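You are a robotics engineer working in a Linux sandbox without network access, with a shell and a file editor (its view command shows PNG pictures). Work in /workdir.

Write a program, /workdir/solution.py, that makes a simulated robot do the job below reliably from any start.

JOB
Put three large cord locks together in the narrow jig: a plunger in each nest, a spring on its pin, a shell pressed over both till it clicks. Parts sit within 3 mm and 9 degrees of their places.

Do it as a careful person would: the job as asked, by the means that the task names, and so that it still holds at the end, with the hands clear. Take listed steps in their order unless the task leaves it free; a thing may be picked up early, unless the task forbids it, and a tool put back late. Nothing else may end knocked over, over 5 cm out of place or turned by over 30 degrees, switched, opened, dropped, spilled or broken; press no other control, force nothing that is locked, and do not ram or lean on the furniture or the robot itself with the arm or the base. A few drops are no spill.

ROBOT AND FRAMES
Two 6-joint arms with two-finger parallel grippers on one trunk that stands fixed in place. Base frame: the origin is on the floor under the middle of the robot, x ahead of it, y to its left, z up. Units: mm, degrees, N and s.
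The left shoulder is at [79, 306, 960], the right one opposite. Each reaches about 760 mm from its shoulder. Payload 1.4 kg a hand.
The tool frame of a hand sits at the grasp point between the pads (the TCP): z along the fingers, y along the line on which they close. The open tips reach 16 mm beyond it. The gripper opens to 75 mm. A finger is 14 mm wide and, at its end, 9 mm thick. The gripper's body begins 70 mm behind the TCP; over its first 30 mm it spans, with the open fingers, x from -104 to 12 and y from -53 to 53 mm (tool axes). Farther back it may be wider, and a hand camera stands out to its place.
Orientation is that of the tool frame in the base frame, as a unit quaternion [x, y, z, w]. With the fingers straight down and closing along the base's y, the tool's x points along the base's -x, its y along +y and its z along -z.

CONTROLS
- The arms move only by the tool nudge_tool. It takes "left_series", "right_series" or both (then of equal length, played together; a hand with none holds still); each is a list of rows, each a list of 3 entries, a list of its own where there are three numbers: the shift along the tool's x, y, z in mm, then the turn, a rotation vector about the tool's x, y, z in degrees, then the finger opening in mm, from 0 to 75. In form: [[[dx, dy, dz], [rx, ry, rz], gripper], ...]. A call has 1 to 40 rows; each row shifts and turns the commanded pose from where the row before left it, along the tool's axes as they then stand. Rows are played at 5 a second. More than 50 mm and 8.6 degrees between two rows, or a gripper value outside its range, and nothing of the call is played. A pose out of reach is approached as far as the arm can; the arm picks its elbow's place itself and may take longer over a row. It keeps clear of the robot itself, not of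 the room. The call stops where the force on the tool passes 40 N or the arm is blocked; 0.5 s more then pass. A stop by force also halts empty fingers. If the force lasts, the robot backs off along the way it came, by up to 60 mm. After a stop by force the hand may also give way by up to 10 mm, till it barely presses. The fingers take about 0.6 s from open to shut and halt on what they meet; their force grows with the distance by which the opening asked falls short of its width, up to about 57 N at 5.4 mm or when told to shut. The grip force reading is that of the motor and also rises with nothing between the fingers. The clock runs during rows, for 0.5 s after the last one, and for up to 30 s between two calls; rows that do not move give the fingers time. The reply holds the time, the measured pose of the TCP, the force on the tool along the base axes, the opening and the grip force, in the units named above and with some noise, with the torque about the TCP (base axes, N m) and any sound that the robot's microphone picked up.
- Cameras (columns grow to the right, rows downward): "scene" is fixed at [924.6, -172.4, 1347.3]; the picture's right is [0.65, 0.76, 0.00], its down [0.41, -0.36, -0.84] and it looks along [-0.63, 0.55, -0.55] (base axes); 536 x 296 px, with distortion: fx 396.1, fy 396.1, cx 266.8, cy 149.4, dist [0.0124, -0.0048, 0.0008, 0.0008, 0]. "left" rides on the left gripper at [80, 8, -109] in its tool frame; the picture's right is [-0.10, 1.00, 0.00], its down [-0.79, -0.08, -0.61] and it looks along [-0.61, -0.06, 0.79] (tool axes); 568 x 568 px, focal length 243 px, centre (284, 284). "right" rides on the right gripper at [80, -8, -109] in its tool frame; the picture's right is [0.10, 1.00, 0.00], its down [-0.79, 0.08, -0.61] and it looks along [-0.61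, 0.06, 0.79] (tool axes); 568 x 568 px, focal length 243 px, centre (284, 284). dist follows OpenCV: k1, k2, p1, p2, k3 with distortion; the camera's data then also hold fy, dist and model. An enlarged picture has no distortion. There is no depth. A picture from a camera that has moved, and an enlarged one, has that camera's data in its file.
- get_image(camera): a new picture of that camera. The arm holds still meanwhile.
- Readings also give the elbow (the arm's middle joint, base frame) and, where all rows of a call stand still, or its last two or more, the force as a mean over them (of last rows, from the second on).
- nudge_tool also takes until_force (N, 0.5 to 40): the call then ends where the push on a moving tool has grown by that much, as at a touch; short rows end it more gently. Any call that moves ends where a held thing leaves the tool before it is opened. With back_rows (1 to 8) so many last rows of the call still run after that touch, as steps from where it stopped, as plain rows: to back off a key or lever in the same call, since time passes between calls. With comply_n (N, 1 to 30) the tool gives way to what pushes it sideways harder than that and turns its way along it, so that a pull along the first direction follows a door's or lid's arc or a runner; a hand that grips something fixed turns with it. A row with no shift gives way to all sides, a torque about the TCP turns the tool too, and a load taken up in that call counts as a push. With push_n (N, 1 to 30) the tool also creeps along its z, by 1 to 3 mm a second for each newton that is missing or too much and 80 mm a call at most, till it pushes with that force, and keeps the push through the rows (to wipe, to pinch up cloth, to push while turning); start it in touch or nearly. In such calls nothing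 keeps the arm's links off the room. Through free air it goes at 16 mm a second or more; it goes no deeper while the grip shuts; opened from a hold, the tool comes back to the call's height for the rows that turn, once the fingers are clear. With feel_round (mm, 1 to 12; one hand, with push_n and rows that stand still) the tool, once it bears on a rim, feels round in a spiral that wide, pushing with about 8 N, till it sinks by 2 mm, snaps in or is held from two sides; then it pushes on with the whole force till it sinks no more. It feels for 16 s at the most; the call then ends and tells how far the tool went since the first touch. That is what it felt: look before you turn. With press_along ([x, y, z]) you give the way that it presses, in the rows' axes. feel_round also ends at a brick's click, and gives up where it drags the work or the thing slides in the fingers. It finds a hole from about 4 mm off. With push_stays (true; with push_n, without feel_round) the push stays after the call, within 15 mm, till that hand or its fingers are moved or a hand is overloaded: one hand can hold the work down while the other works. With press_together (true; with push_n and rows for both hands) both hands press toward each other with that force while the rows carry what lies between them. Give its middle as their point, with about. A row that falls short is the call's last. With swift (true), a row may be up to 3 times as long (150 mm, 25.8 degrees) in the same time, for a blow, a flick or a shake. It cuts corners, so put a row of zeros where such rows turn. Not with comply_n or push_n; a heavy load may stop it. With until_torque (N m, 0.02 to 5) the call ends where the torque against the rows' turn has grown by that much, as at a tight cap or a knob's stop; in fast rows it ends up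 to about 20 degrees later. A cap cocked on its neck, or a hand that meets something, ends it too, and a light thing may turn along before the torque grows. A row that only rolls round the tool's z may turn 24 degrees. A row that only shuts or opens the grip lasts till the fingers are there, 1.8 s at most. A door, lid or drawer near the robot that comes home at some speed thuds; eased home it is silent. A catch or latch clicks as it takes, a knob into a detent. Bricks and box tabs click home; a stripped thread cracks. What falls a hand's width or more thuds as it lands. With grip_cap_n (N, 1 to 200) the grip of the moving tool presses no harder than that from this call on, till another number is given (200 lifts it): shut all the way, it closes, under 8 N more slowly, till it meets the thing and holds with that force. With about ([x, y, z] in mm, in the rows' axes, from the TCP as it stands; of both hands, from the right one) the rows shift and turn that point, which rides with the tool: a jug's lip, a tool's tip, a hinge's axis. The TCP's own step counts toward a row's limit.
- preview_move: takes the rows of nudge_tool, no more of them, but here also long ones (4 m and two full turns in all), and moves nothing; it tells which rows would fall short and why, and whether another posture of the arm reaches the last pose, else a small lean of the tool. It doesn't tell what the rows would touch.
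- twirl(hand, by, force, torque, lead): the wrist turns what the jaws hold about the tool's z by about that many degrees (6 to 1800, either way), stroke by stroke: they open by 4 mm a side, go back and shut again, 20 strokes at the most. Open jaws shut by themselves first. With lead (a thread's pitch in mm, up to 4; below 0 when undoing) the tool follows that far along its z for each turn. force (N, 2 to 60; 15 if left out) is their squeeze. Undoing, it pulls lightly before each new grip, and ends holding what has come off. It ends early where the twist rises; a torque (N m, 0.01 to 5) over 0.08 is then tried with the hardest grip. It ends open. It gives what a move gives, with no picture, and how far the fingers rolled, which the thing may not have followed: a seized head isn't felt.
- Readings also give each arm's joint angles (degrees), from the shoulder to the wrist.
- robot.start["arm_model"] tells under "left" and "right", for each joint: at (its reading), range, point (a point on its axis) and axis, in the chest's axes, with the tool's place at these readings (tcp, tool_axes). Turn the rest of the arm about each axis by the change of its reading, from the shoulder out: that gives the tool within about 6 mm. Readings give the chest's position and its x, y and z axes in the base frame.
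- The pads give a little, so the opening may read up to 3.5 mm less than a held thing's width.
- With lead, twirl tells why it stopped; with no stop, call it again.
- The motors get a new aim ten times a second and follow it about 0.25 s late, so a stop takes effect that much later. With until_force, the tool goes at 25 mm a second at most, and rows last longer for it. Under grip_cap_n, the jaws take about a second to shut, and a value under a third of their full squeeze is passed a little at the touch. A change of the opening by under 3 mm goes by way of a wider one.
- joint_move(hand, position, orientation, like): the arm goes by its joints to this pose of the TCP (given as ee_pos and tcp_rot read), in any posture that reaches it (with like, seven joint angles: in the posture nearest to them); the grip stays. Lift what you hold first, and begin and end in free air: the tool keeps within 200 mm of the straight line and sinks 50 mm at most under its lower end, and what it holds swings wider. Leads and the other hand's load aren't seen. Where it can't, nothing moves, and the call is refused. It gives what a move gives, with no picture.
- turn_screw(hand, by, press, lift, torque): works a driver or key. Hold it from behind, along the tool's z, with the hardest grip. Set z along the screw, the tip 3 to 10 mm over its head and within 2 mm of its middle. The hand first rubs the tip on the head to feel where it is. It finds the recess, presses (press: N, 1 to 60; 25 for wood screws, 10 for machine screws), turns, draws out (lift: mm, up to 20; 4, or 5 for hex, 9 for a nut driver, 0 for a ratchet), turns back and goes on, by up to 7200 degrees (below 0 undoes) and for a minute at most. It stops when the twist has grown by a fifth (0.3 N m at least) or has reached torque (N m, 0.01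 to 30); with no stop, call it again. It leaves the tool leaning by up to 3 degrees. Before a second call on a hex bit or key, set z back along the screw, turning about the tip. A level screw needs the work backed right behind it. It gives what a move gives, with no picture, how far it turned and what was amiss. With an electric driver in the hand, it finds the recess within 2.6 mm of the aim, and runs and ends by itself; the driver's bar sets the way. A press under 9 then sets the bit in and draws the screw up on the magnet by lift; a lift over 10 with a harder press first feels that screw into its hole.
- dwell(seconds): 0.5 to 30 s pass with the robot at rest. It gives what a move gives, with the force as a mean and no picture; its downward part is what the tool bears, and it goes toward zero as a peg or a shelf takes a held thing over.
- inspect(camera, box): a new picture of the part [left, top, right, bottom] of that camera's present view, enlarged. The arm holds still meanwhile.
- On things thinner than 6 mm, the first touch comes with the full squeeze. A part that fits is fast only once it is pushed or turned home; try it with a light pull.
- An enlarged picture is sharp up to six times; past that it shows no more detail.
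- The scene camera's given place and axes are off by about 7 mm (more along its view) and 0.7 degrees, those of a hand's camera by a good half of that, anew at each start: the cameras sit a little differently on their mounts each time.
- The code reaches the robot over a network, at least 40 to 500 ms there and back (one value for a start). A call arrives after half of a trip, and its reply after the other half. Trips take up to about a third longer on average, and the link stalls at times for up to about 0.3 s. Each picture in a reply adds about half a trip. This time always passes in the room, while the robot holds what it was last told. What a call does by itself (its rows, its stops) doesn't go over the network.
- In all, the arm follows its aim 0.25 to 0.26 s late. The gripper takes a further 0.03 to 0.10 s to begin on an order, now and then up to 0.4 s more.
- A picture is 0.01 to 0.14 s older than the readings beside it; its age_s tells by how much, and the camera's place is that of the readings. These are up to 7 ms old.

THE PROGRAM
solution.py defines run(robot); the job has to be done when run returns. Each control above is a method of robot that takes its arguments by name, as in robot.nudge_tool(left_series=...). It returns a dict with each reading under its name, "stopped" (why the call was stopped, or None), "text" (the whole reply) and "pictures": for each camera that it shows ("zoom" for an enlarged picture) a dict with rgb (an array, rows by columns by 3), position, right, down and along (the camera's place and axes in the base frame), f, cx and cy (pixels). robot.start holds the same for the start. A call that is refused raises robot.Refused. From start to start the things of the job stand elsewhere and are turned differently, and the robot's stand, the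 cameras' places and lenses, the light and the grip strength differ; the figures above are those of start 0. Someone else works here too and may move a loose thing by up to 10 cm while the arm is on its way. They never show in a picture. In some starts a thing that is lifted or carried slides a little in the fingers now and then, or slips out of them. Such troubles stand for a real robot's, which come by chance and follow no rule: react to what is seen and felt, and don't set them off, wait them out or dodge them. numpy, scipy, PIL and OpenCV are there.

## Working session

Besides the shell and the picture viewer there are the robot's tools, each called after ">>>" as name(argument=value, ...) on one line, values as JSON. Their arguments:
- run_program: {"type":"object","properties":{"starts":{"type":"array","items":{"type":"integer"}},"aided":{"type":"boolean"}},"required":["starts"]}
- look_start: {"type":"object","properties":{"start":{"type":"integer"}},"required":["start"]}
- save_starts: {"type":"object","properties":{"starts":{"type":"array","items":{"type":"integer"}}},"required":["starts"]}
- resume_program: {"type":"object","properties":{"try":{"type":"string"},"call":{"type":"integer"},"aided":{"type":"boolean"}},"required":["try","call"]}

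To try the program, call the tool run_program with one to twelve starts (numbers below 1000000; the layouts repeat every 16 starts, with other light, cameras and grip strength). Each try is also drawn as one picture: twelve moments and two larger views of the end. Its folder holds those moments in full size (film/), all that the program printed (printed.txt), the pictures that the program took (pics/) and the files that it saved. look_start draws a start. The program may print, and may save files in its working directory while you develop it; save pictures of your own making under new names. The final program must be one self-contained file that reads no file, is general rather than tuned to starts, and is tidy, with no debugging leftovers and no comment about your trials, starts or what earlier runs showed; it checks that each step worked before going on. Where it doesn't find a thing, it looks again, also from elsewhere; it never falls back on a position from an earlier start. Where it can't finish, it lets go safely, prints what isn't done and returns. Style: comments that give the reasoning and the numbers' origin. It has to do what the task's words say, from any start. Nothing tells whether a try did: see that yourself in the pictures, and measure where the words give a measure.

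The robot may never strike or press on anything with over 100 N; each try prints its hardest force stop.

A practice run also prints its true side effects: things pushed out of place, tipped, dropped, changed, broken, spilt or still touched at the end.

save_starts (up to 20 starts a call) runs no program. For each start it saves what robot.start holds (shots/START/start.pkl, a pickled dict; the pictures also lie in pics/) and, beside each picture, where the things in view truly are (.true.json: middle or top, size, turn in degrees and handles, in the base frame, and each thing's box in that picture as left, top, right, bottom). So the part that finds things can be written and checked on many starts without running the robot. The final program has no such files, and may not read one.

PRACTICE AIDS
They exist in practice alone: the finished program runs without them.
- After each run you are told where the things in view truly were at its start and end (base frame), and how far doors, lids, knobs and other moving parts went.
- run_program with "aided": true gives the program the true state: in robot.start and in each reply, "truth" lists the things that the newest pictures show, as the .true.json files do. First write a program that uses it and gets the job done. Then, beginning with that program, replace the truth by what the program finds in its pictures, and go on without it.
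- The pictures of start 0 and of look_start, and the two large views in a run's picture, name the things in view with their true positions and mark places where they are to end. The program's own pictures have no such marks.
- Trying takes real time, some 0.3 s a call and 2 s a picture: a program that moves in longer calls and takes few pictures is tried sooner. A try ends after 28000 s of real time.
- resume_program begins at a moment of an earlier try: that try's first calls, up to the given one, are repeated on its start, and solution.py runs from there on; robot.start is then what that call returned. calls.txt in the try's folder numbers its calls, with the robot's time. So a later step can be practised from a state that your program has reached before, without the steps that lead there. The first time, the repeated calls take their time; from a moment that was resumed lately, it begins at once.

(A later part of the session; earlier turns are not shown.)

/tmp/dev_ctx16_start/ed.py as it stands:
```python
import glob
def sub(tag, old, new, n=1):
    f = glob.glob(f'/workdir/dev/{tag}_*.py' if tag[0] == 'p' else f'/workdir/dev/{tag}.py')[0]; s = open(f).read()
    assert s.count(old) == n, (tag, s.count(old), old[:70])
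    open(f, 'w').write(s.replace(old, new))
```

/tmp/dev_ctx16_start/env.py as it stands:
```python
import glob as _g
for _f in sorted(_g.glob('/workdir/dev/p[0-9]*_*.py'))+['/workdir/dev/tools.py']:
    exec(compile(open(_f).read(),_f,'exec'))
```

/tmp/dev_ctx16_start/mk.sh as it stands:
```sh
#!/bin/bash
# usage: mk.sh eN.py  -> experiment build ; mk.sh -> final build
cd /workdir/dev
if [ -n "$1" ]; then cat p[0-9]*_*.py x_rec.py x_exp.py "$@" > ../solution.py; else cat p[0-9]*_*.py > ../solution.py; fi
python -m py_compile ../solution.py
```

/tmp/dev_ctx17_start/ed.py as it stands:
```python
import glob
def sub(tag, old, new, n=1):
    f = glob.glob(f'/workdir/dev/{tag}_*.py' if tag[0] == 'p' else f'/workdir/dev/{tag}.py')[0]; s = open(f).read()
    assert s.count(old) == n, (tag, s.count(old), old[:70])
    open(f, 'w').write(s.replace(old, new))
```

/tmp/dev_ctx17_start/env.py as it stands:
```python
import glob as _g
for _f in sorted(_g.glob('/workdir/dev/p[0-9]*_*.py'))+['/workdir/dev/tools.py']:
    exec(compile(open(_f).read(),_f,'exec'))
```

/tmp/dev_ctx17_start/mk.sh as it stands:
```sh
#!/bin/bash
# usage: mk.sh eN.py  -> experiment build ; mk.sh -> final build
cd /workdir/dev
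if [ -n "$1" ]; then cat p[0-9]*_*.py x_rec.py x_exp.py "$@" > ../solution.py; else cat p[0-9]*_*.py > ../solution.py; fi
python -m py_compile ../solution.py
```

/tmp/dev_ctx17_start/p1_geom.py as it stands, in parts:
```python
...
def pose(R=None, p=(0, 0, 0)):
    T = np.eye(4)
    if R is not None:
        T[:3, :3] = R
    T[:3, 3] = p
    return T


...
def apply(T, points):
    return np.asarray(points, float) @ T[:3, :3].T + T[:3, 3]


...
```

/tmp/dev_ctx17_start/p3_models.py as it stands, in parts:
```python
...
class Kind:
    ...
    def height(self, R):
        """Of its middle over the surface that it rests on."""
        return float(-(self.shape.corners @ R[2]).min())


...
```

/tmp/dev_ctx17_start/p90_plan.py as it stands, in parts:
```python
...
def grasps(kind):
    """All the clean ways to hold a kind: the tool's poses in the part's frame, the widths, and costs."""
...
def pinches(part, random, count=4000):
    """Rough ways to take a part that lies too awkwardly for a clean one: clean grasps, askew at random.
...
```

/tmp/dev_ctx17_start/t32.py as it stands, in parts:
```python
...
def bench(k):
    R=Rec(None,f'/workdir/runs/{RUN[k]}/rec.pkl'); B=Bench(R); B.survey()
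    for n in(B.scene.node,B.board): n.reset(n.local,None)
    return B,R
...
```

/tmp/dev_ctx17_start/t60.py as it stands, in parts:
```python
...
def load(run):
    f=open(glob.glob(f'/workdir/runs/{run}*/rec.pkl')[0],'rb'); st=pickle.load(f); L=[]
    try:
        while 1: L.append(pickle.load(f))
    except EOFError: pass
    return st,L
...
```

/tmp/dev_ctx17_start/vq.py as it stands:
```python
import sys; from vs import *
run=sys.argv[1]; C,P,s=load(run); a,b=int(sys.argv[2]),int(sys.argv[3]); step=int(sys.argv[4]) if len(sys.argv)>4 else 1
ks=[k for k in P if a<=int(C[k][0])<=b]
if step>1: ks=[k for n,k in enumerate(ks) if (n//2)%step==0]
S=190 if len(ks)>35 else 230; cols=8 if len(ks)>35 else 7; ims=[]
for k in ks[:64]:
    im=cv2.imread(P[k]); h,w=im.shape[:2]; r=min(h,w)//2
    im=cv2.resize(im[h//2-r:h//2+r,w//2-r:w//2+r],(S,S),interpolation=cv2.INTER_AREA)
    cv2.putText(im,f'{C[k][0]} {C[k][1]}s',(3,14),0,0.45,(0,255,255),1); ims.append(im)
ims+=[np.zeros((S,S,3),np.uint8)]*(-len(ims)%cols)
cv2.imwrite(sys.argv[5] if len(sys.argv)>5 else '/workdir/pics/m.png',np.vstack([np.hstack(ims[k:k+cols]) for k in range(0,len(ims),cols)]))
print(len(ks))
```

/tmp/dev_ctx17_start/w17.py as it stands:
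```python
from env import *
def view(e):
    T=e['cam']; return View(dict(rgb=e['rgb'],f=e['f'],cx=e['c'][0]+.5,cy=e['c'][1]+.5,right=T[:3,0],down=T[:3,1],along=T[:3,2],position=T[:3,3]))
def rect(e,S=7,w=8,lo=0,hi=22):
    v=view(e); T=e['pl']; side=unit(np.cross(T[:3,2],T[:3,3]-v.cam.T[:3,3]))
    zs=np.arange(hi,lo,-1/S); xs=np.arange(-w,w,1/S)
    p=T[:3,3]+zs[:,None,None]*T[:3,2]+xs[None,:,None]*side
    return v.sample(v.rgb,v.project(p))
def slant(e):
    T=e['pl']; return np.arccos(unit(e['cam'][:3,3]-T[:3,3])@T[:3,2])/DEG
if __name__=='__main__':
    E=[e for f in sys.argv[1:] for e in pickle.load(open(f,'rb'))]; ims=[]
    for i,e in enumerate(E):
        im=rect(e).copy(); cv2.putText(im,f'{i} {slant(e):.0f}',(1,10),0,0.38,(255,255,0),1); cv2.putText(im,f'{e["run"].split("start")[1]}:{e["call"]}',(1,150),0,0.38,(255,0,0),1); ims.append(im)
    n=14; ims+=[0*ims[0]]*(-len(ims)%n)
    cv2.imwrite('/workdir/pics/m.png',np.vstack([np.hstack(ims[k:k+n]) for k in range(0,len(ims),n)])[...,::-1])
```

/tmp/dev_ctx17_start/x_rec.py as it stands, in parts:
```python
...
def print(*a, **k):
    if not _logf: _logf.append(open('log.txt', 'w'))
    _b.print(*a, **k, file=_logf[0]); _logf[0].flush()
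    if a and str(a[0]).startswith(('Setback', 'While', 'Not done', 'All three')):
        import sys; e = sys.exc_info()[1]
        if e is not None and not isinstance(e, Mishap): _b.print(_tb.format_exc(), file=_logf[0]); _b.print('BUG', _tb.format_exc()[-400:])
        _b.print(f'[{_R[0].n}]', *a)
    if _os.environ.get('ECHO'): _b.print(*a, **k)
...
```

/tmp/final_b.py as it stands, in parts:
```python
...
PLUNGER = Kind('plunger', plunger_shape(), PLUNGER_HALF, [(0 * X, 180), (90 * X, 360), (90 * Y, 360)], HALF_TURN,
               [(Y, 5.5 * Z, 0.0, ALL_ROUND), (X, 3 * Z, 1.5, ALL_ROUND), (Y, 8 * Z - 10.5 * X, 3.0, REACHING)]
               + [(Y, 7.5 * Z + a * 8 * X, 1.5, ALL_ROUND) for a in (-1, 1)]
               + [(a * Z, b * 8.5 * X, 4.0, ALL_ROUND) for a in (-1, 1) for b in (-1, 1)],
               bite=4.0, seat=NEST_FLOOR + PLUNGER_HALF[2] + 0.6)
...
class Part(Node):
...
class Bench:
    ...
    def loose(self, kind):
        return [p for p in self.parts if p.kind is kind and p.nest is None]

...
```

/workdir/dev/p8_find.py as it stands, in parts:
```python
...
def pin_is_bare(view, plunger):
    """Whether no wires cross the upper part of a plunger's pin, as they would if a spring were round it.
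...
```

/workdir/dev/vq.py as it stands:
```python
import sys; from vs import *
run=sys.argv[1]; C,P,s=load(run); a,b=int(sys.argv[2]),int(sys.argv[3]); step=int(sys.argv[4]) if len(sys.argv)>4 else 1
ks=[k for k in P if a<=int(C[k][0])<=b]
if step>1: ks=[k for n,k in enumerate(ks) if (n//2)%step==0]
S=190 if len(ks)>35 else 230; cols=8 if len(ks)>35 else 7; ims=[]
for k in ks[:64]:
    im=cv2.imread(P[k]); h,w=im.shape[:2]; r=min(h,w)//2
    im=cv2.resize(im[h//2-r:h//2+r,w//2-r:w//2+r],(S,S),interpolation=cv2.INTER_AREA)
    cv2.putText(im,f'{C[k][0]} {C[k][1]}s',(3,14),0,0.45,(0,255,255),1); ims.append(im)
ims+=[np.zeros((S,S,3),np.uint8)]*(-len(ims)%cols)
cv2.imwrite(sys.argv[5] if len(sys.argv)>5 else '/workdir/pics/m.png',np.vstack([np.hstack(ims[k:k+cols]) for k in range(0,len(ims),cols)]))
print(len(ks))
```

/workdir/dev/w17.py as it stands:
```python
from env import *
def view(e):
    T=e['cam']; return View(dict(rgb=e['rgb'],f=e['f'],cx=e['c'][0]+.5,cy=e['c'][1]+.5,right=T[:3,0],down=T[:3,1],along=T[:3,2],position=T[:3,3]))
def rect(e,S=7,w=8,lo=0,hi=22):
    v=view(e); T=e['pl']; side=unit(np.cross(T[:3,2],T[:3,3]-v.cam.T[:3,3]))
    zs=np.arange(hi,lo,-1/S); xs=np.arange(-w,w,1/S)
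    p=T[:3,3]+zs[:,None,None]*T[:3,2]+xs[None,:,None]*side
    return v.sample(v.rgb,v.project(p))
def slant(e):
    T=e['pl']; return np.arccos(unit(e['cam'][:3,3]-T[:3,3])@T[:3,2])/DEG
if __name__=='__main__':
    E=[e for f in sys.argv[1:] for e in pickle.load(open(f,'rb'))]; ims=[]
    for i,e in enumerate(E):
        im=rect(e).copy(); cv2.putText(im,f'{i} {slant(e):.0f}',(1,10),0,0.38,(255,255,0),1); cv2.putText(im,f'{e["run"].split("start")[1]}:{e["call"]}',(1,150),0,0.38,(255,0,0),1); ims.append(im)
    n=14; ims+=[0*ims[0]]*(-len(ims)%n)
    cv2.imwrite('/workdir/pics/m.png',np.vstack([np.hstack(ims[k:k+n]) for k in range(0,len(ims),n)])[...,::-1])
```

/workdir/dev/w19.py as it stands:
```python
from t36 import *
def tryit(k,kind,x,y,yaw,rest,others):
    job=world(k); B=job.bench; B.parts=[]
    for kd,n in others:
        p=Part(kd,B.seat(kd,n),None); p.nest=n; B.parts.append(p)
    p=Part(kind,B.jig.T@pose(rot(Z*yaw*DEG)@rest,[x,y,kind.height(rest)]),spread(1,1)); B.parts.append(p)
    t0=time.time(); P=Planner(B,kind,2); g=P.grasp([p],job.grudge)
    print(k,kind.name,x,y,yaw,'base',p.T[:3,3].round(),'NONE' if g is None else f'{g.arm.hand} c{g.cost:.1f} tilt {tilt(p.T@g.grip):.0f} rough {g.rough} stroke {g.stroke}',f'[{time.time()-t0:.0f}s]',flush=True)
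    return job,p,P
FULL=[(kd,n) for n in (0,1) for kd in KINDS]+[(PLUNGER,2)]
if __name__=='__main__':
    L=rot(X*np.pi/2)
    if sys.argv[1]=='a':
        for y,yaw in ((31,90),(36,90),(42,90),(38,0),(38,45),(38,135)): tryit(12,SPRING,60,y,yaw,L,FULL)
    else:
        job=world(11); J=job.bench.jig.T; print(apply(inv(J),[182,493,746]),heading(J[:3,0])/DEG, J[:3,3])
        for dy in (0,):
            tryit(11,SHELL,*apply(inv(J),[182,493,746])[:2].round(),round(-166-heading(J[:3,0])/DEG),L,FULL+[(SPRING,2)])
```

```bash
cd /workdir/dev; ./mk.sh; cat /tmp/w21.log; cat > /tmp/e2.py <<'E'
from ed import sub
sub('p90', '''    good = (caught > 0.9 * widths[key]) & (between.mean(1) > 0.04)
''', '''    good = (caught > 0.9 * widths[key]) & (between.mean(1) > 0.04)
    # Pinched across its round outline, a part shoots out unless both pads meet it where it is widest.
    x, y, z = np.moveaxis((apply(part.T, corners) - tools[:, None, :3, 3]) @ tools[:, :3, :3], 2, 0)
    met = np.where((np.abs(x) < 4) & (z < FINGER_TIP - 1), y, 0)
    good &= (widths[key] < 3 * kind.half[1]) | (np.ptp(met, axis=1) > np.ptp(y, axis=1) - 0.5)
''')
E
PYTHONPATH=. python /tmp/e2.py; cat > w22.py <<'E'
from w19 import *
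L=rot(X*np.pi/2)
for x,y,yaw in eval(sys.argv[1]): tryit(11,SHELL,x,y,yaw,L,FULL+[(SPRING,2)])
E
export OMP_NUM_THREADS=1; (timeout 100 python t36.py 0 & timeout 100 python w22.py "[(-235,45,30),(-235,45,-150),(-250,30,90)]"; wait)
```

```text
less 4
11 shell -280 77 -166 base [182. 493. 746.] NONE [18s]
less 7
11 shell -280 77 -166 base [182. 493. 746.] NONE [21s]
less 10
11 shell -280 77 -166 base [182. 493. 746.] NONE [22s]
11 shell -235 45 30 base [227. 461. 746.] left c74.9 tilt 51 rough False stroke [ 10.42 -25.99   0.  ] [17s]
0: l0p0h0l1l2p1p2h1h2 [3s] pl0:ly 21/21 c1 | sp0:lx 18/18 c0 | sh0:ly 21/21 c1 | pl1:lx 0/0 c7 | pl2:lx 45/45 c8 [20s] | sp1:lx 18/18 c0 | sp2:ly 24/24 c0 | sh1:ly 30/30 c4 | sh2:lx 24/24 c8 | 
11 shell -235 45 -150 base [227. 461. 746.] left c74.9 tilt 51 rough False stroke [ 10.42 -25.99   0.  ] [12s]
11 shell -250 30 90 base [212. 446. 746.] left c65.4 tilt 5 rough False stroke [ -1.7  -27.95   0.  ] [12s]
```

```bash
cd /workdir/dev; cat > /tmp/e3.py <<'E'
from ed import sub
sub('p92', '''        if grasp is None:
            bench.stale = True
            raise Mishap''', '''        if grasp is None:
            # It may be a mere look-alike, so the search is to go on. Trying again often is of little use.
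            for part in bench.loose(kind):
                part.doubt += 3
            self.setbacks[nest] += 3
            bench.stale = True
            raise Mishap''')
E
PYTHONPATH=. python /tmp/e3.py; ./mk.sh; grep -h "rough True" ../runs/03[4-9]*/log.txt ../runs/040*/log.txt ../runs/02[89]*/log.txt -H | cut -c1-220 | head -20
cat > w23.py <<'E'
from w17 import *
E=[e for f in ('/tmp/rel_a.pkl','/tmp/rel_b.pkl') for e in pickle.load(open(f,'rb'))]
want={'108':(462,370,128),'44':(794,339),'103':(484,498,157,445),'39':(120,342,472),'110':(283,322),'33':(186,121),'100':(366,),'48':(345,295)}
for e in E:
    if e['call'] in want.get(e['run'].split('start')[1],()): print(e['run'][4:],e['call'],pin_is_bare(view(e),Part(PLUNGER,e['pl'],None)),end='; ')
print((-1,0)@np.array([X,Y]))
E
OMP_NUM_THREADS=1 python w23.py; awk 'length>120' ../solution.py; python -m pyflakes ../solution.py 2>&1 | head; diff /tmp/final_b.py ../solution.py
```

```text
../runs/034_start53/log.txt:  grasp left cost 18.4 (seat 0.2) [-49.5 -80.1  20.4] axis [-0. -1.  0.] tilt 36 rough True stroke None cpu 24
../runs/034_start53/log.txt:  grasp left cost 18.5 (seat 0.2) [-49.9 -80.   20.3] axis [ 0. -1. -0.] tilt 36 rough True stroke None cpu 4
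../runs/034_start53/log.txt:  grasp right cost 43.5 (seat 0.2) [ 134.4 -103.4    2.6] axis [ 1. -0. -0.] tilt 48 rough True stroke None cpu 12
../runs/034_start53/log.txt:  grasp right cost 40.4 (seat 0.2) [ 135.3 -121.6    2.6] axis [1. 0. 0.] tilt 45 rough True stroke None cpu 10
../runs/034_start53/log.txt:  grasp right cost 38.2 (seat 0.2) [ 135.2 -121.3    2.6] axis [ 1. -0. -0.] tilt 48 rough True stroke None cpu 2
../runs/034_start53/log.txt:  grasp right cost 44.4 (seat 0.2) [ 135.2 -121.3    2.6] axis [ 1. -0. -0.] tilt 48 rough True stroke None cpu 12
../runs/034_start53/log.txt:  grasp right cost 50.4 (seat 0.2) [ 135.2 -121.3    2.6] axis [ 1. -0. -0.] tilt 48 rough True stroke None cpu 11
../runs/034_start53/log.txt:  grasp right cost 32.9 (seat 0.2) [ 137.1 -146.6    2.6] axis [ 1. -0.  0.] tilt 42 rough True stroke None cpu 12
../runs/034_start53/log.txt:  grasp right cost 33.4 (seat 0.2) [ 136.5 -147.     2.6] axis [ 1. -0. -0.] tilt 42 rough True stroke None cpu 3
../runs/035_start41/log.txt:  grasp left cost 46.2 (seat 2.0) [131.9 -86.5   6.5] axis [-0.  0. -1.] tilt 45 rough True stroke None cpu 15
../runs/035_start41/log.txt:  grasp left cost 48.7 (seat 2.0) [131.5 -86.8   6.7] axis [0. 0. 1.] tilt 42 rough True stroke None cpu 3
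../runs/035_start43/log.txt:  grasp left cost 42.3 (seat 1.4) [ 146.  -182.     6.4] axis [ 0. -0.  1.] tilt 30 rough True stroke None cpu 10
../runs/035_start43/log.txt:  grasp left cost 42.3 (seat 1.4) [ 146.3 -182.2    6.7] axis [-0.  0.  1.] tilt 30 rough True stroke None cpu 3
../runs/037_start33/log.txt:  grasp left cost 23.5 (seat 0.3) [99.1 36.8  8.4] axis [-0.9  0.5 -0. ] tilt 42 rough True stroke None cpu 13
../runs/037_start33/log.txt:  grasp left cost 23.8 (seat 0.3) [100.1  36.6   8.2] axis [-0.9  0.5  0. ] tilt 42 rough True stroke None cpu 2
../runs/037_start34/log.txt:  grasp left cost 26.7 (seat 0.0) [72.5 31.2  8.4] axis [-0.9  0.3  0. ] tilt 20 rough True stroke None cpu 22
../runs/037_start34/log.txt:  grasp left cost 22.5 (seat 0.0) [72.4 31.6  8.3] axis [-0.9  0.5 -0. ] tilt 35 rough True stroke None cpu 5
../runs/038_start47/log.txt:  grasp left cost 34.3 (seat 0.0) [-228.4  110.6   11.5] axis [-0.  1.  0.] tilt 57 rough True stroke None cpu 26
../runs/038_start47/log.txt:  grasp right cost 22.9 (seat 0.0) [223.9  -7.3  11.4] axis [ 0.  1. -0.] tilt 54 rough True stroke None cpu 27
../runs/038_start47/log.txt:  grasp right cost 22.9 (seat 0.0) [222.6  -7.   11.5] axis [-0.  1. -0.] tilt 55 rough True stroke None cpu 2
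start44 339 False; start44 794 True; start48 295 False; start48 345 False; start103 157 False; start103 445 False; start103 484 False; start103 498 False; start39 120 False; start39 342 False; start39 472 False; start33 121 False; start33 186 False; start100 366 False; start108 128 False; start108 370 False; start108 462 True; start110 283 False; start110 322 False; [-1.  0.  0.]
python3.13: No module named pyflakes
1606a1607,1617
> def pin_is_bare(view, plunger):
>     """Whether no wires cross the upper part of a plunger's pin, as they would if a spring were round it.
> 
>     Only a view from across the plunger can tell: along it, the notch's edges look like wires.
>     """
>     toward = unit((view.cam.T[:3, 3] - plunger.T[:3, 3]) * [1, 1, 0])
>     pixels = view.project(apply(plunger.T, np.linspace(PIN_TIP - 4, PIN_TIP - 1, 7)[:, None] * Z))
>     wires = view.sample(view.wires(plunger.T).tone[..., 0], pixels[None]).mean() / 100
>     return bool(abs(toward @ plunger.T[:3, 1]) > 0.5 and wires < 0.55)
> 
> 
1745a1757,1760
>     # Pinched across its round outline, a part shoots out unless both pads meet it where it is widest.
>     x, y, z = np.moveaxis((apply(part.T, corners) - tools[:, None, :3, 3]) @ tools[:, :3, :3], 2, 0)
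>     met = np.where((np.abs(x) < 4) & (z < FINGER_TIP - 1), y, 0)
>     good &= (widths[key] < 3 * kind.half[1]) | (np.ptp(met, axis=1) > np.ptp(y, axis=1) - 0.5)
2328a2344
>         self.view = None                      # the last picture from that hand at its work
2352c2368
<         Returns the hand's view. `shaken` allows for a carry since the last look.
---
>         `shaken` allows for a carry since the last look.
2358c2374,2375
<         own, scene = views = arm.look(middle, 45), bench.scene.look(middle, 40)
---
>         self.view = own = arm.look(middle, 45)
>         views = own, bench.scene.look(middle, 40)
2382d2398
<         return own
2502a2519,2522
>             # It may be a mere look-alike, so the search is to go on. Trying again often is of little use.
>             for part in bench.loose(kind):
>                 part.doubt += 3
>             self.setbacks[nest] += 3
2590c2610
<             view = self.watch([part] * (part.kind is not SPRING) if stage else [*below, part], stage is None)
---
>             self.watch([part] * (part.kind is not SPRING) if stage else [*below, part], stage is None)
2594c2614
<                 if spring_shows(view, below[0], bench.besides(below[0])) is False:
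---
>                 if spring_shows(self.view, below[0], bench.besides(below[0])) is False:
2604,2606c2624,2627
<         for along, across in SEARCH:
<             # A hand that touches gives way outward by itself, so it is better to err inward.
<             offset = along * way + across * np.cross(Z, way) - 0.5 * out
---
>         # A hand that touches gives way outward by itself, so it is better to err inward.
>         centre, tries = -0.5 * out, iter(SEARCH)
>         for _ in SEARCH:
>             offset = centre + next(tries) @ np.array([way, np.cross(Z, way)])
2609c2630,2634
<                 return
---
>                 if not (part.kind is SPRING and below and pin_is_bare(self.view, below[0])):
>                     return
>                 # The spring has come down behind its pin, which takes an error of 2 to 4 mm.
>                 arm.rise(stages[0][0] - stages[-1][0])
>                 centre, tries = offset + 3 * unit((self.view.cam.T[:3, 3] - place()[:3, 3]) * [1, 1, 0]), iter(SEARCH)
```

```bash
cd /workdir/dev; export OMP_NUM_THREADS=1; (timeout 150 python t36.py 9 > /tmp/a.log & timeout 150 python t36.py 11 > /tmp/b.log; wait); cat /tmp/a.log /tmp/b.log
```

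```text
9: l0p0h0l1l2p1p2h1h2 [3s] pl0:ly 21/21 c0 | sp0:ly 18/18 c0 | sh0:lx 39/39 c6 | pl1:ly 27/27 c3 | pl2*:lx 18/18 c28 [36s] | pl2*:rx 21/69 c16 [26s] | pl2:ly 42/42 c1 | sp1:lx 27/27 c0 | sp2:ly 42/42 c1 | sh1:ly 45/45 c6 | sh2*R:lz 45/45 c47 [16s] | sh2*:rx 24/66 c17 [13s] | sh2:ly 45/45 c3 | 
11: l0p0h0l1l2p1p2h1h2 [2s] pl0:ly 27/27 c4 | sp0:ly 12/12 c1 | sh0:ly 36/36 c5 | pl1:ly 24/24 c4 | pl2:lx 18/18 c5 | sp1:ly 18/18 c2 | sp2:lx 18/18 c2 | sh1:ly 33/33 c6 | sh2*R:lz 39/39 c49 [15s] | sh2*:lx 21/69 c21 [14s] | sh2:lx 18/18 c5 | 
```

```bash
cd /workdir/dev; cat > /tmp/e4.py <<'E'
from ed import sub
sub('p90', '''    # Pinched across its round outline, a part shoots out unless both pads meet it where it is widest.''',
 '''    # Pinched by its round ends, a part shoots out unless both pads meet it where it is widest.''')
sub('p90', '''    good &= (widths[key] < 3 * kind.half[1]) | (np.ptp(met, axis=1) > np.ptp(y, axis=1) - 0.5)''',
 '''    good &= (kind is SPRING) | (widths[key] < 2 * kind.half[0]) | (np.ptp(met, axis=1) > np.ptp(y, axis=1) - 0.5)''')
E
PYTHONPATH=. python /tmp/e4.py; ./mk.sh; awk 'length>120' ../solution.py; cp ../solution.py /tmp/final_c.py; cat > w24.py <<'E'
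from env import *
for kind in KINDS:
    for rest,_ in kind.rests:
        p=Part(kind,pose(rest,[400,0,TABLE+kind.height(rest)]),None); t,s,c,k,co=pinches(p,np.random.default_rng(0))
        print(kind.name,len(t),dict(zip(*np.unique(grasps(kind)[1][k].round(1),return_counts=True))))
E
OMP_NUM_THREADS=1 python w24.py
```

```text
plunger 2442 {np.float64(6.2): np.int64(2170), np.float64(30.7): np.int64(272)}
plunger 2508 {np.float64(22.8): np.int64(2199), np.float64(30.7): np.int64(309)}
plunger 2459 {np.float64(6.2): np.int64(1167), np.float64(22.8): np.int64(1292)}
spring 3524 {np.float64(5.2): np.int64(3524)}
spring 3540 {np.float64(5.2): np.int64(3540)}
shell 2390 {np.float64(13.0): np.int64(1796), np.float64(41.7): np.int64(594)}
shell 2863 {np.float64(28.1): np.int64(2529), np.float64(41.7): np.int64(334)}
```

>>> run_program(starts=[112,113,114,115,123,124])

```text
start 112: the program ran to its end; ended at 946 s after 443 calls; force stops 0; side effects: none; picture: runs/044_start112/film.png
truly, at the start (base frame, mm): large lock plunger middle [222.0, 362.0, 752.0], turned -124.0 degrees; large lock plunger middle [480.0, 336.0, 761.0], turned -63.0 degrees; large lock plunger middle [681.0, 369.0, 752.0], turned 119.0 degrees; large lock shell middle [612.0, 408.0, 754.0], turned -77.0 degrees; large lock shell middle [380.0, 417.0, 754.0], turned 70.0 degrees; large lock shell middle [412.0, 207.0, 754.0], turned 105.0 degrees; leaflet middle [-25.0, 659.0, 873.0], turned 0.0 degrees; buckle socket half middle [113.0, 328.0, 746.0], turned 2.0 degrees; buckle prong half middle [115.0, 234.0, 746.0], turned -8.0 degrees; leaflet middle [455.0, 608.0, 873.0], turned -2.0 degrees; lock parts board middle [462.0, 328.0, 756.0], turned 0.0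 degrees
truly, at the end (base frame, mm): large lock plunger middle [462.0, 465.0, 770.0], turned 180.0 degrees; large lock plunger middle [394.0, 465.0, 770.0], turned 0.0 degrees; large lock plunger middle [530.0, 465.0, 770.0], turned 180.0 degrees; large lock spring middle [531.0, 465.0, 781.0], turned -142.0 degrees; large lock shell middle [530.0, 465.0, 779.0], turned 0.0 degrees; large lock shell middle [462.0, 465.0, 779.0], turned 0.0 degrees; large lock shell middle [394.0, 465.0, 779.0], turned -179.0 degrees; leaflet middle [455.0, 608.0, 873.0], turned -2.0 degrees; buckle socket half middle [113.0, 328.0, 746.0], turned 2.0 degrees; leaflet middle [-25.0, 659.0, 873.0], turned 0.0 degrees; buckle prong half middle [115.0, 234.0, 746.0], turned -8.0 degrees; lock parts board middle [462.0, 328.0, 756.0], turned 0.0 degrees
truly, parts that move: first sideboard drawer slides from 0 (shut) to 300 (open) mm: 0 at the start, 0 to 0 on the way, 0 at the end; first sideboard door turns from 0 (shut) to 88 (open) degrees: 0 at the start, 0 to 0 on the way, 0 at the end
All three cord locks are put together.

start 113: the program ran to its end; ended at 784 s after 424 calls; force stops 0; side effects: none; picture: runs/044_start113/film.png
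truly, at the start (base frame, mm): large lock plunger middle [492.0, -93.0, 752.0], turned -177.0 degrees; large lock plunger middle [439.0, -82.0, 752.0], turned -28.0 degrees; large lock plunger middle [609.0, 57.0, 752.0], turned 172.0 degrees; large lock spring middle [418.0, 117.0, 757.0], turned 120.0 degrees; large lock shell middle [391.0, -56.0, 754.0], turned 95.0 degrees; large lock shell middle [516.0, 138.0, 754.0], turned 145.0 degrees; large lock shell middle [489.0, 38.0, 763.0], turned 27.0 degrees; leaflet middle [377.0, 625.0, 873.0], turned -45.0 degrees; buckle socket half middle [176.0, 359.0, 746.0], turned -37.0 degrees; buckle socket half middle [111.0, 424.0, 746.0], turned -40.0 degrees; buckle socket half middle [241.0, 294.0, 746.0], turned -43.0 degrees; lock parts board middle [488.0, 47.0, 756.0], turned -45.0 degrees; buckle prong half middle [176.0, 226.0, 746.0], turned -53.0 degrees
truly, at the end (base frame, mm): large lock plunger middle [585.0, 143.0, 770.0], turned 135.0 degrees; large lock spring middle [633.0, 95.0, 781.0], turned -151.0 degrees; large lock plunger middle [633.0, 95.0, 770.0], turned 135.0 degrees; large lock shell middle [537.0, 191.0, 779.0], turned 135.0 degrees; large lock shell middle [585.0, 143.0, 779.0], turned 135.0 degrees; large lock shell middle [633.0, 95.0, 779.0], turned -45.0 degrees; leaflet middle [377.0, 625.0, 873.0], turned -45.0 degrees; buckle socket half middle [111.0, 424.0, 746.0], turned -40.0 degrees; buckle socket half middle [176.0, 359.0, 746.0], turned -37.0 degrees; buckle socket half middle [241.0, 294.0, 746.0], turned -43.0 degrees; buckle prong half middle [111.0, 291.0, 746.0], turned -51.0 degrees; buckle prong half middle [176.0, 226.0, 746.0], turned -53.0 degrees
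truly, parts that move: first sideboard drawer slides from 0 (shut) to 300 (open) mm: 0 at the start, 0 to 0 on the way, 0 at the end
Setback: the fingers did not get round the spring
All three cord locks are put together.

start 114: the program ran to its end; ended at 1046 s after 524 calls; force stops 0; side effects: none; picture: runs/044_start114/film.png
truly, at the start (base frame, mm): large lock plunger middle [605.0, 43.0, 752.0], turned 38.0 degrees; large lock plunger middle [372.0, 219.0, 752.0], turned -141.0 degrees; large lock plunger middle [494.0, -156.0, 752.0], turned -51.0 degrees; large lock shell middle [418.0, 1.0, 755.0], turned -135.0 degrees; large lock shell middle [565.0, -23.0, 754.0], turned 102.0 degrees; large lock shell middle [341.0, -5.0, 754.0], turned -60.0 degrees; lock parts board middle [453.0, 82.0, 756.0], turned -45.0 degrees; buckle prong half middle [140.0, 261.0, 746.0], turned -53.0 degrees; buckle socket half middle [206.0, 329.0, 746.0], turned -43.0 degrees; buckle socket half middle [141.0, 394.0, 746.0], turned -37.0 degrees
truly, at the end (base frame, mm): large lock spring middle [598.0, 131.0, 781.0], turned 26.0 degrees; large lock plunger middle [598.0, 131.0, 770.0], turned -45.0 degrees; large lock shell middle [598.0, 131.0, 779.0], turned -45.0 degrees; large lock shell middle [549.0, 179.0, 779.0], turned 135.0 degrees; large lock shell middle [502.0, 227.0, 779.0], turned -45.0 degrees; leaflet middle [342.0, 660.0, 873.0], turned -45.0 degrees; buckle socket half middle [141.0, 394.0, 746.0], turned -37.0 degrees; buckle socket half middle [206.0, 329.0, 746.0], turned -43.0 degrees; buckle prong half middle [140.0, 261.0, 746.0], turned -53.0 degrees
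truly, parts that move: first sideboard drawer slides from 0 (shut) to 300 (open) mm: 0 at the start, 0 to 0 on the way, 0 at the end; first sideboard door turns from 0 (shut) to 88 (open) degrees: 0 at the start, 0 to 0 on the way, 0 at the end
Setback: the grip is not as wide as the spring
All three cord locks are put together.

start 115: the program ran to its end; ended at 1018 s after 477 calls; force stops 0; side effects: none; picture: runs/044_start115/film.png
truly, at the start (base frame, mm): large lock plunger middle [356.0, -90.0, 755.0], turned -134.0 degrees; large lock spring middle [338.0, 93.0, 748.0], turned -122.0 degrees; large lock plunger middle [586.0, -228.0, 752.0], turned 72.0 degrees; large lock spring middle [334.0, 10.0, 748.0], turned 81.0 degrees; large lock plunger middle [604.0, -92.0, 752.0], turned -106.0 degrees; large lock shell middle [458.0, -203.0, 754.0], turned -88.0 degrees; large lock shell middle [317.0, -56.0, 754.0], turned -159.0 degrees; large lock shell middle [430.0, -27.0, 763.0], turned -17.0 degrees; buckle socket half middle [206.0, 188.0, 746.0], turned -43.0 degrees; buckle prong half middle [140.0, 120.0, 746.0], turned -53.0 degrees; lock parts board middle [453.0, -59.0, 756.0], turned -45.0 degrees; leaflet middle [647.0, 164.0, 873.0], turned -26.0 degrees; leaflet middle [342.0, 519.0, 873.0], turned -45.0 degrees
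truly, at the end (base frame, mm): large lock spring middle [550.0, 37.0, 781.0], turned -148.0 degrees; large lock plunger middle [550.0, 37.0, 770.0], turned -45.0 degrees; large lock shell middle [597.0, -10.0, 779.0], turned -46.0 degrees; large lock shell middle [550.0, 37.0, 779.0], turned -45.0 degrees; large lock shell middle [502.0, 85.0, 779.0], turned -45.0 degrees; leaflet middle [342.0, 519.0, 873.0], turned -45.0 degrees; buckle socket half middle [141.0, 253.0, 746.0], turned -37.0 degrees; buckle socket half middle [206.0, 188.0, 746.0], turned -43.0 degrees
truly, parts that move: first sideboard drawer slides from 0 (shut) to 300 (open) mm: 0 at the start, 0 to 0 on the way, 0 at the end; first sideboard door turns from 0 (shut) to 88 (open) degrees: 0 at the start, 0 to 0 on the way, 0 at the end
All three cord locks are put together.

start 123: the program ran to its end; ended at 893 s after 480 calls; force stops 0; side effects: none; picture: runs/044_start123/film.png
truly, at the start (base frame, mm): large lock plunger middle [320.0, 206.0, 752.0], turned -35.0 degrees; large lock spring middle [284.0, 390.0, 748.0], turned 79.0 degrees; large lock plunger middle [426.0, 336.0, 761.0], turned -54.0 degrees; large lock spring middle [306.0, 361.0, 748.0], turned 144.0 degrees; large lock plunger middle [488.0, 168.0, 752.0], turned 149.0 degrees; large lock shell middle [607.0, 235.0, 746.0], turned 138.0 degrees; large lock shell middle [597.0, 388.0, 754.0], turned 69.0 degrees; large lock shell middle [325.0, 299.0, 754.0], turned 55.0 degrees; leaflet middle [446.0, 591.0, 873.0], turned 11.0 degrees; buckle prong half middle [115.0, 184.0, 746.0], turned -8.0 degrees; buckle socket half middle [113.0, 278.0, 746.0], turned 2.0 degrees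; lock parts board middle [478.0, 273.0, 756.0], turned -1.0 degrees; leaflet middle [-25.0, 609.0, 873.0], turned 0.0 degrees
truly, at the end (base frame, mm): large lock spring middle [530.0, 415.0, 781.0], turned 89.0 degrees; large lock plunger middle [530.0, 415.0, 770.0], turned 0.0 degrees; large lock shell middle [530.0, 415.0, 779.0], turned -179.0 degrees; large lock shell middle [462.0, 415.0, 779.0], turned 0.0 degrees; large lock shell middle [394.0, 415.0, 779.0], turned 0.0 degrees; leaflet middle [-25.0, 609.0, 873.0], turned 0.0 degrees; leaflet middle [446.0, 591.0, 873.0], turned 11.0 degrees; buckle socket half middle [113.0, 278.0, 746.0], turned 2.0 degrees
truly, parts that move: first sideboard drawer slides from 0 (shut) to 300 (open) mm: 0 at the start, 0 to 0 on the way, 0 at the end; first sideboard door turns from 0 (shut) to 88 (open) degrees: 0 at the start, 0 to 0 on the way, 0 at the end
Setback: the shell does not lie where it was seen
All three cord locks are put together.

start 124: the program ran to its end; ended at 4009 s after 2331 calls; force stops 0; side effects: none; picture: runs/044_start124/film.png
truly, at the start (base frame, mm): large lock plunger middle [371.0, -52.0, 752.0], turned -81.0 degrees; large lock plunger middle [379.0, 11.0, 752.0], turned 36.0 degrees; large lock plunger middle [524.0, -145.0, 752.0], turned 161.0 degrees; large lock shell middle [391.0, 192.0, 754.0], turned -98.0 degrees; large lock shell middle [565.0, 174.0, 746.0], turned 91.0 degrees; large lock shell middle [342.0, 73.0, 754.0], turned 42.0 degrees; buckle prong half middle [384.0, 435.0, 746.0], turned -98.0 degrees; buckle prong half middle [384.0, 527.0, 746.0], turned -96.0 degrees; buckle prong half middle [384.0, 621.0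, 746.0], turned -90.0 degrees; buckle socket half middle [478.0, 437.0, 746.0], turned -88.0 degrees; buckle socket half middle [478.0, 529.0, 746.0], turned -82.0 degrees; buckle socket half middle [478.0, 621.0, 746.0], turned -85.0 degrees; buckle socket half middle [479.0, 713.0, 746.0], turned -81.0 degrees; first sideboard drawer middle [672.0, -385.0, 914.0], slid to 0.0 (shut 0.0, open 300.0); mug middle [680.0, -580.0, 1107.0], turned -140.0 degrees
truly, at the end (base frame, mm): large lock plunger middle [615.0, 155.0, 770.0], turned -90.0 degrees; large lock plunger middle [379.0, 11.0, 752.0], turned 36.0 degrees; large lock spring middle [533.0, 214.0, 748.0], turned 24.0 degrees; large lock plunger middle [524.0, -145.0, 752.0], turned 161.0 degrees; large lock spring middle [557.0, -113.0, 748.0], turned 78.0 degrees; large lock shell middle [391.0, 192.0, 754.0], turned -98.0 degrees; large lock shell middle [565.0, 174.0, 746.0], turned 91.0 degrees; large lock shell middle [342.0, 73.0, 754.0], turned 42.0 degrees; buckle socket half middle [478.0, 437.0, 746.0], turned -88.0 degrees
truly, parts that move: first sideboard drawer slides from 0 (shut) to 300 (open) mm: 0 at the start, 0 to 0 on the way, 0 at the end
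Not done: the shell of nest 1.
Not done: the plunger of nest 2.
Not done: the plunger of nest 3.
Not done: the spring of nest 2.
Not done: the spring of nest 3.
Not done: the shell of nest 2.
Not done: the shell of nest 3.
```

```bash
cd /workdir/dev; export OMP_NUM_THREADS=1; timeout 40 python vs.py 042_start106 042_start109 042_start110 042_start111 044_start112 044_start113 044_start114 044_start115 044_start123; cp ../pics/m.png ../pics/m1.png; timeout 40 python vq.py 044_start124 50 150; sed -n '1000,1030p' ../runs/044_start124/calls.txt | awk '{printf "%s:%s:%s ", $1,$2,substr($4,1,3)}'
```

```text
042_start106 3
042_start109 3
042_start110 3
042_start111 3
044_start112 3
044_start113 3
044_start114 3
044_start115 3
044_start123 3
77
1000:1768.7:ins 1001:1769.2:ins 1002:1769.4:ins 1003:1777.5:nud 1004:1777.6:get 1005:1777.7:ins 1006:1778.1:ins 1007:1778.3:ins 1008:1778.4:ins 1009:1778.5:ins 1010:1778.7:ins 1011:1778.8:ins 1012:1778.9:ins 1013:1779.1:ins 1014:1779.2:ins 1015:1779.3:ins 1016:1779.5:ins 1017:1779.6:ins 1018:1779.7:ins 1019:1779.8:ins 1020:1802.2:nud 1021:1802.3:get 1022:1802.8:get 1023:1809.3:ins 1024:1809.8:ins 1025:1810.0:ins 1026:1817.1:nud 1027:1817.2:get 1028:1817.4:ins 1029:1817.7:ins 1030:1817.8:ins 
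```

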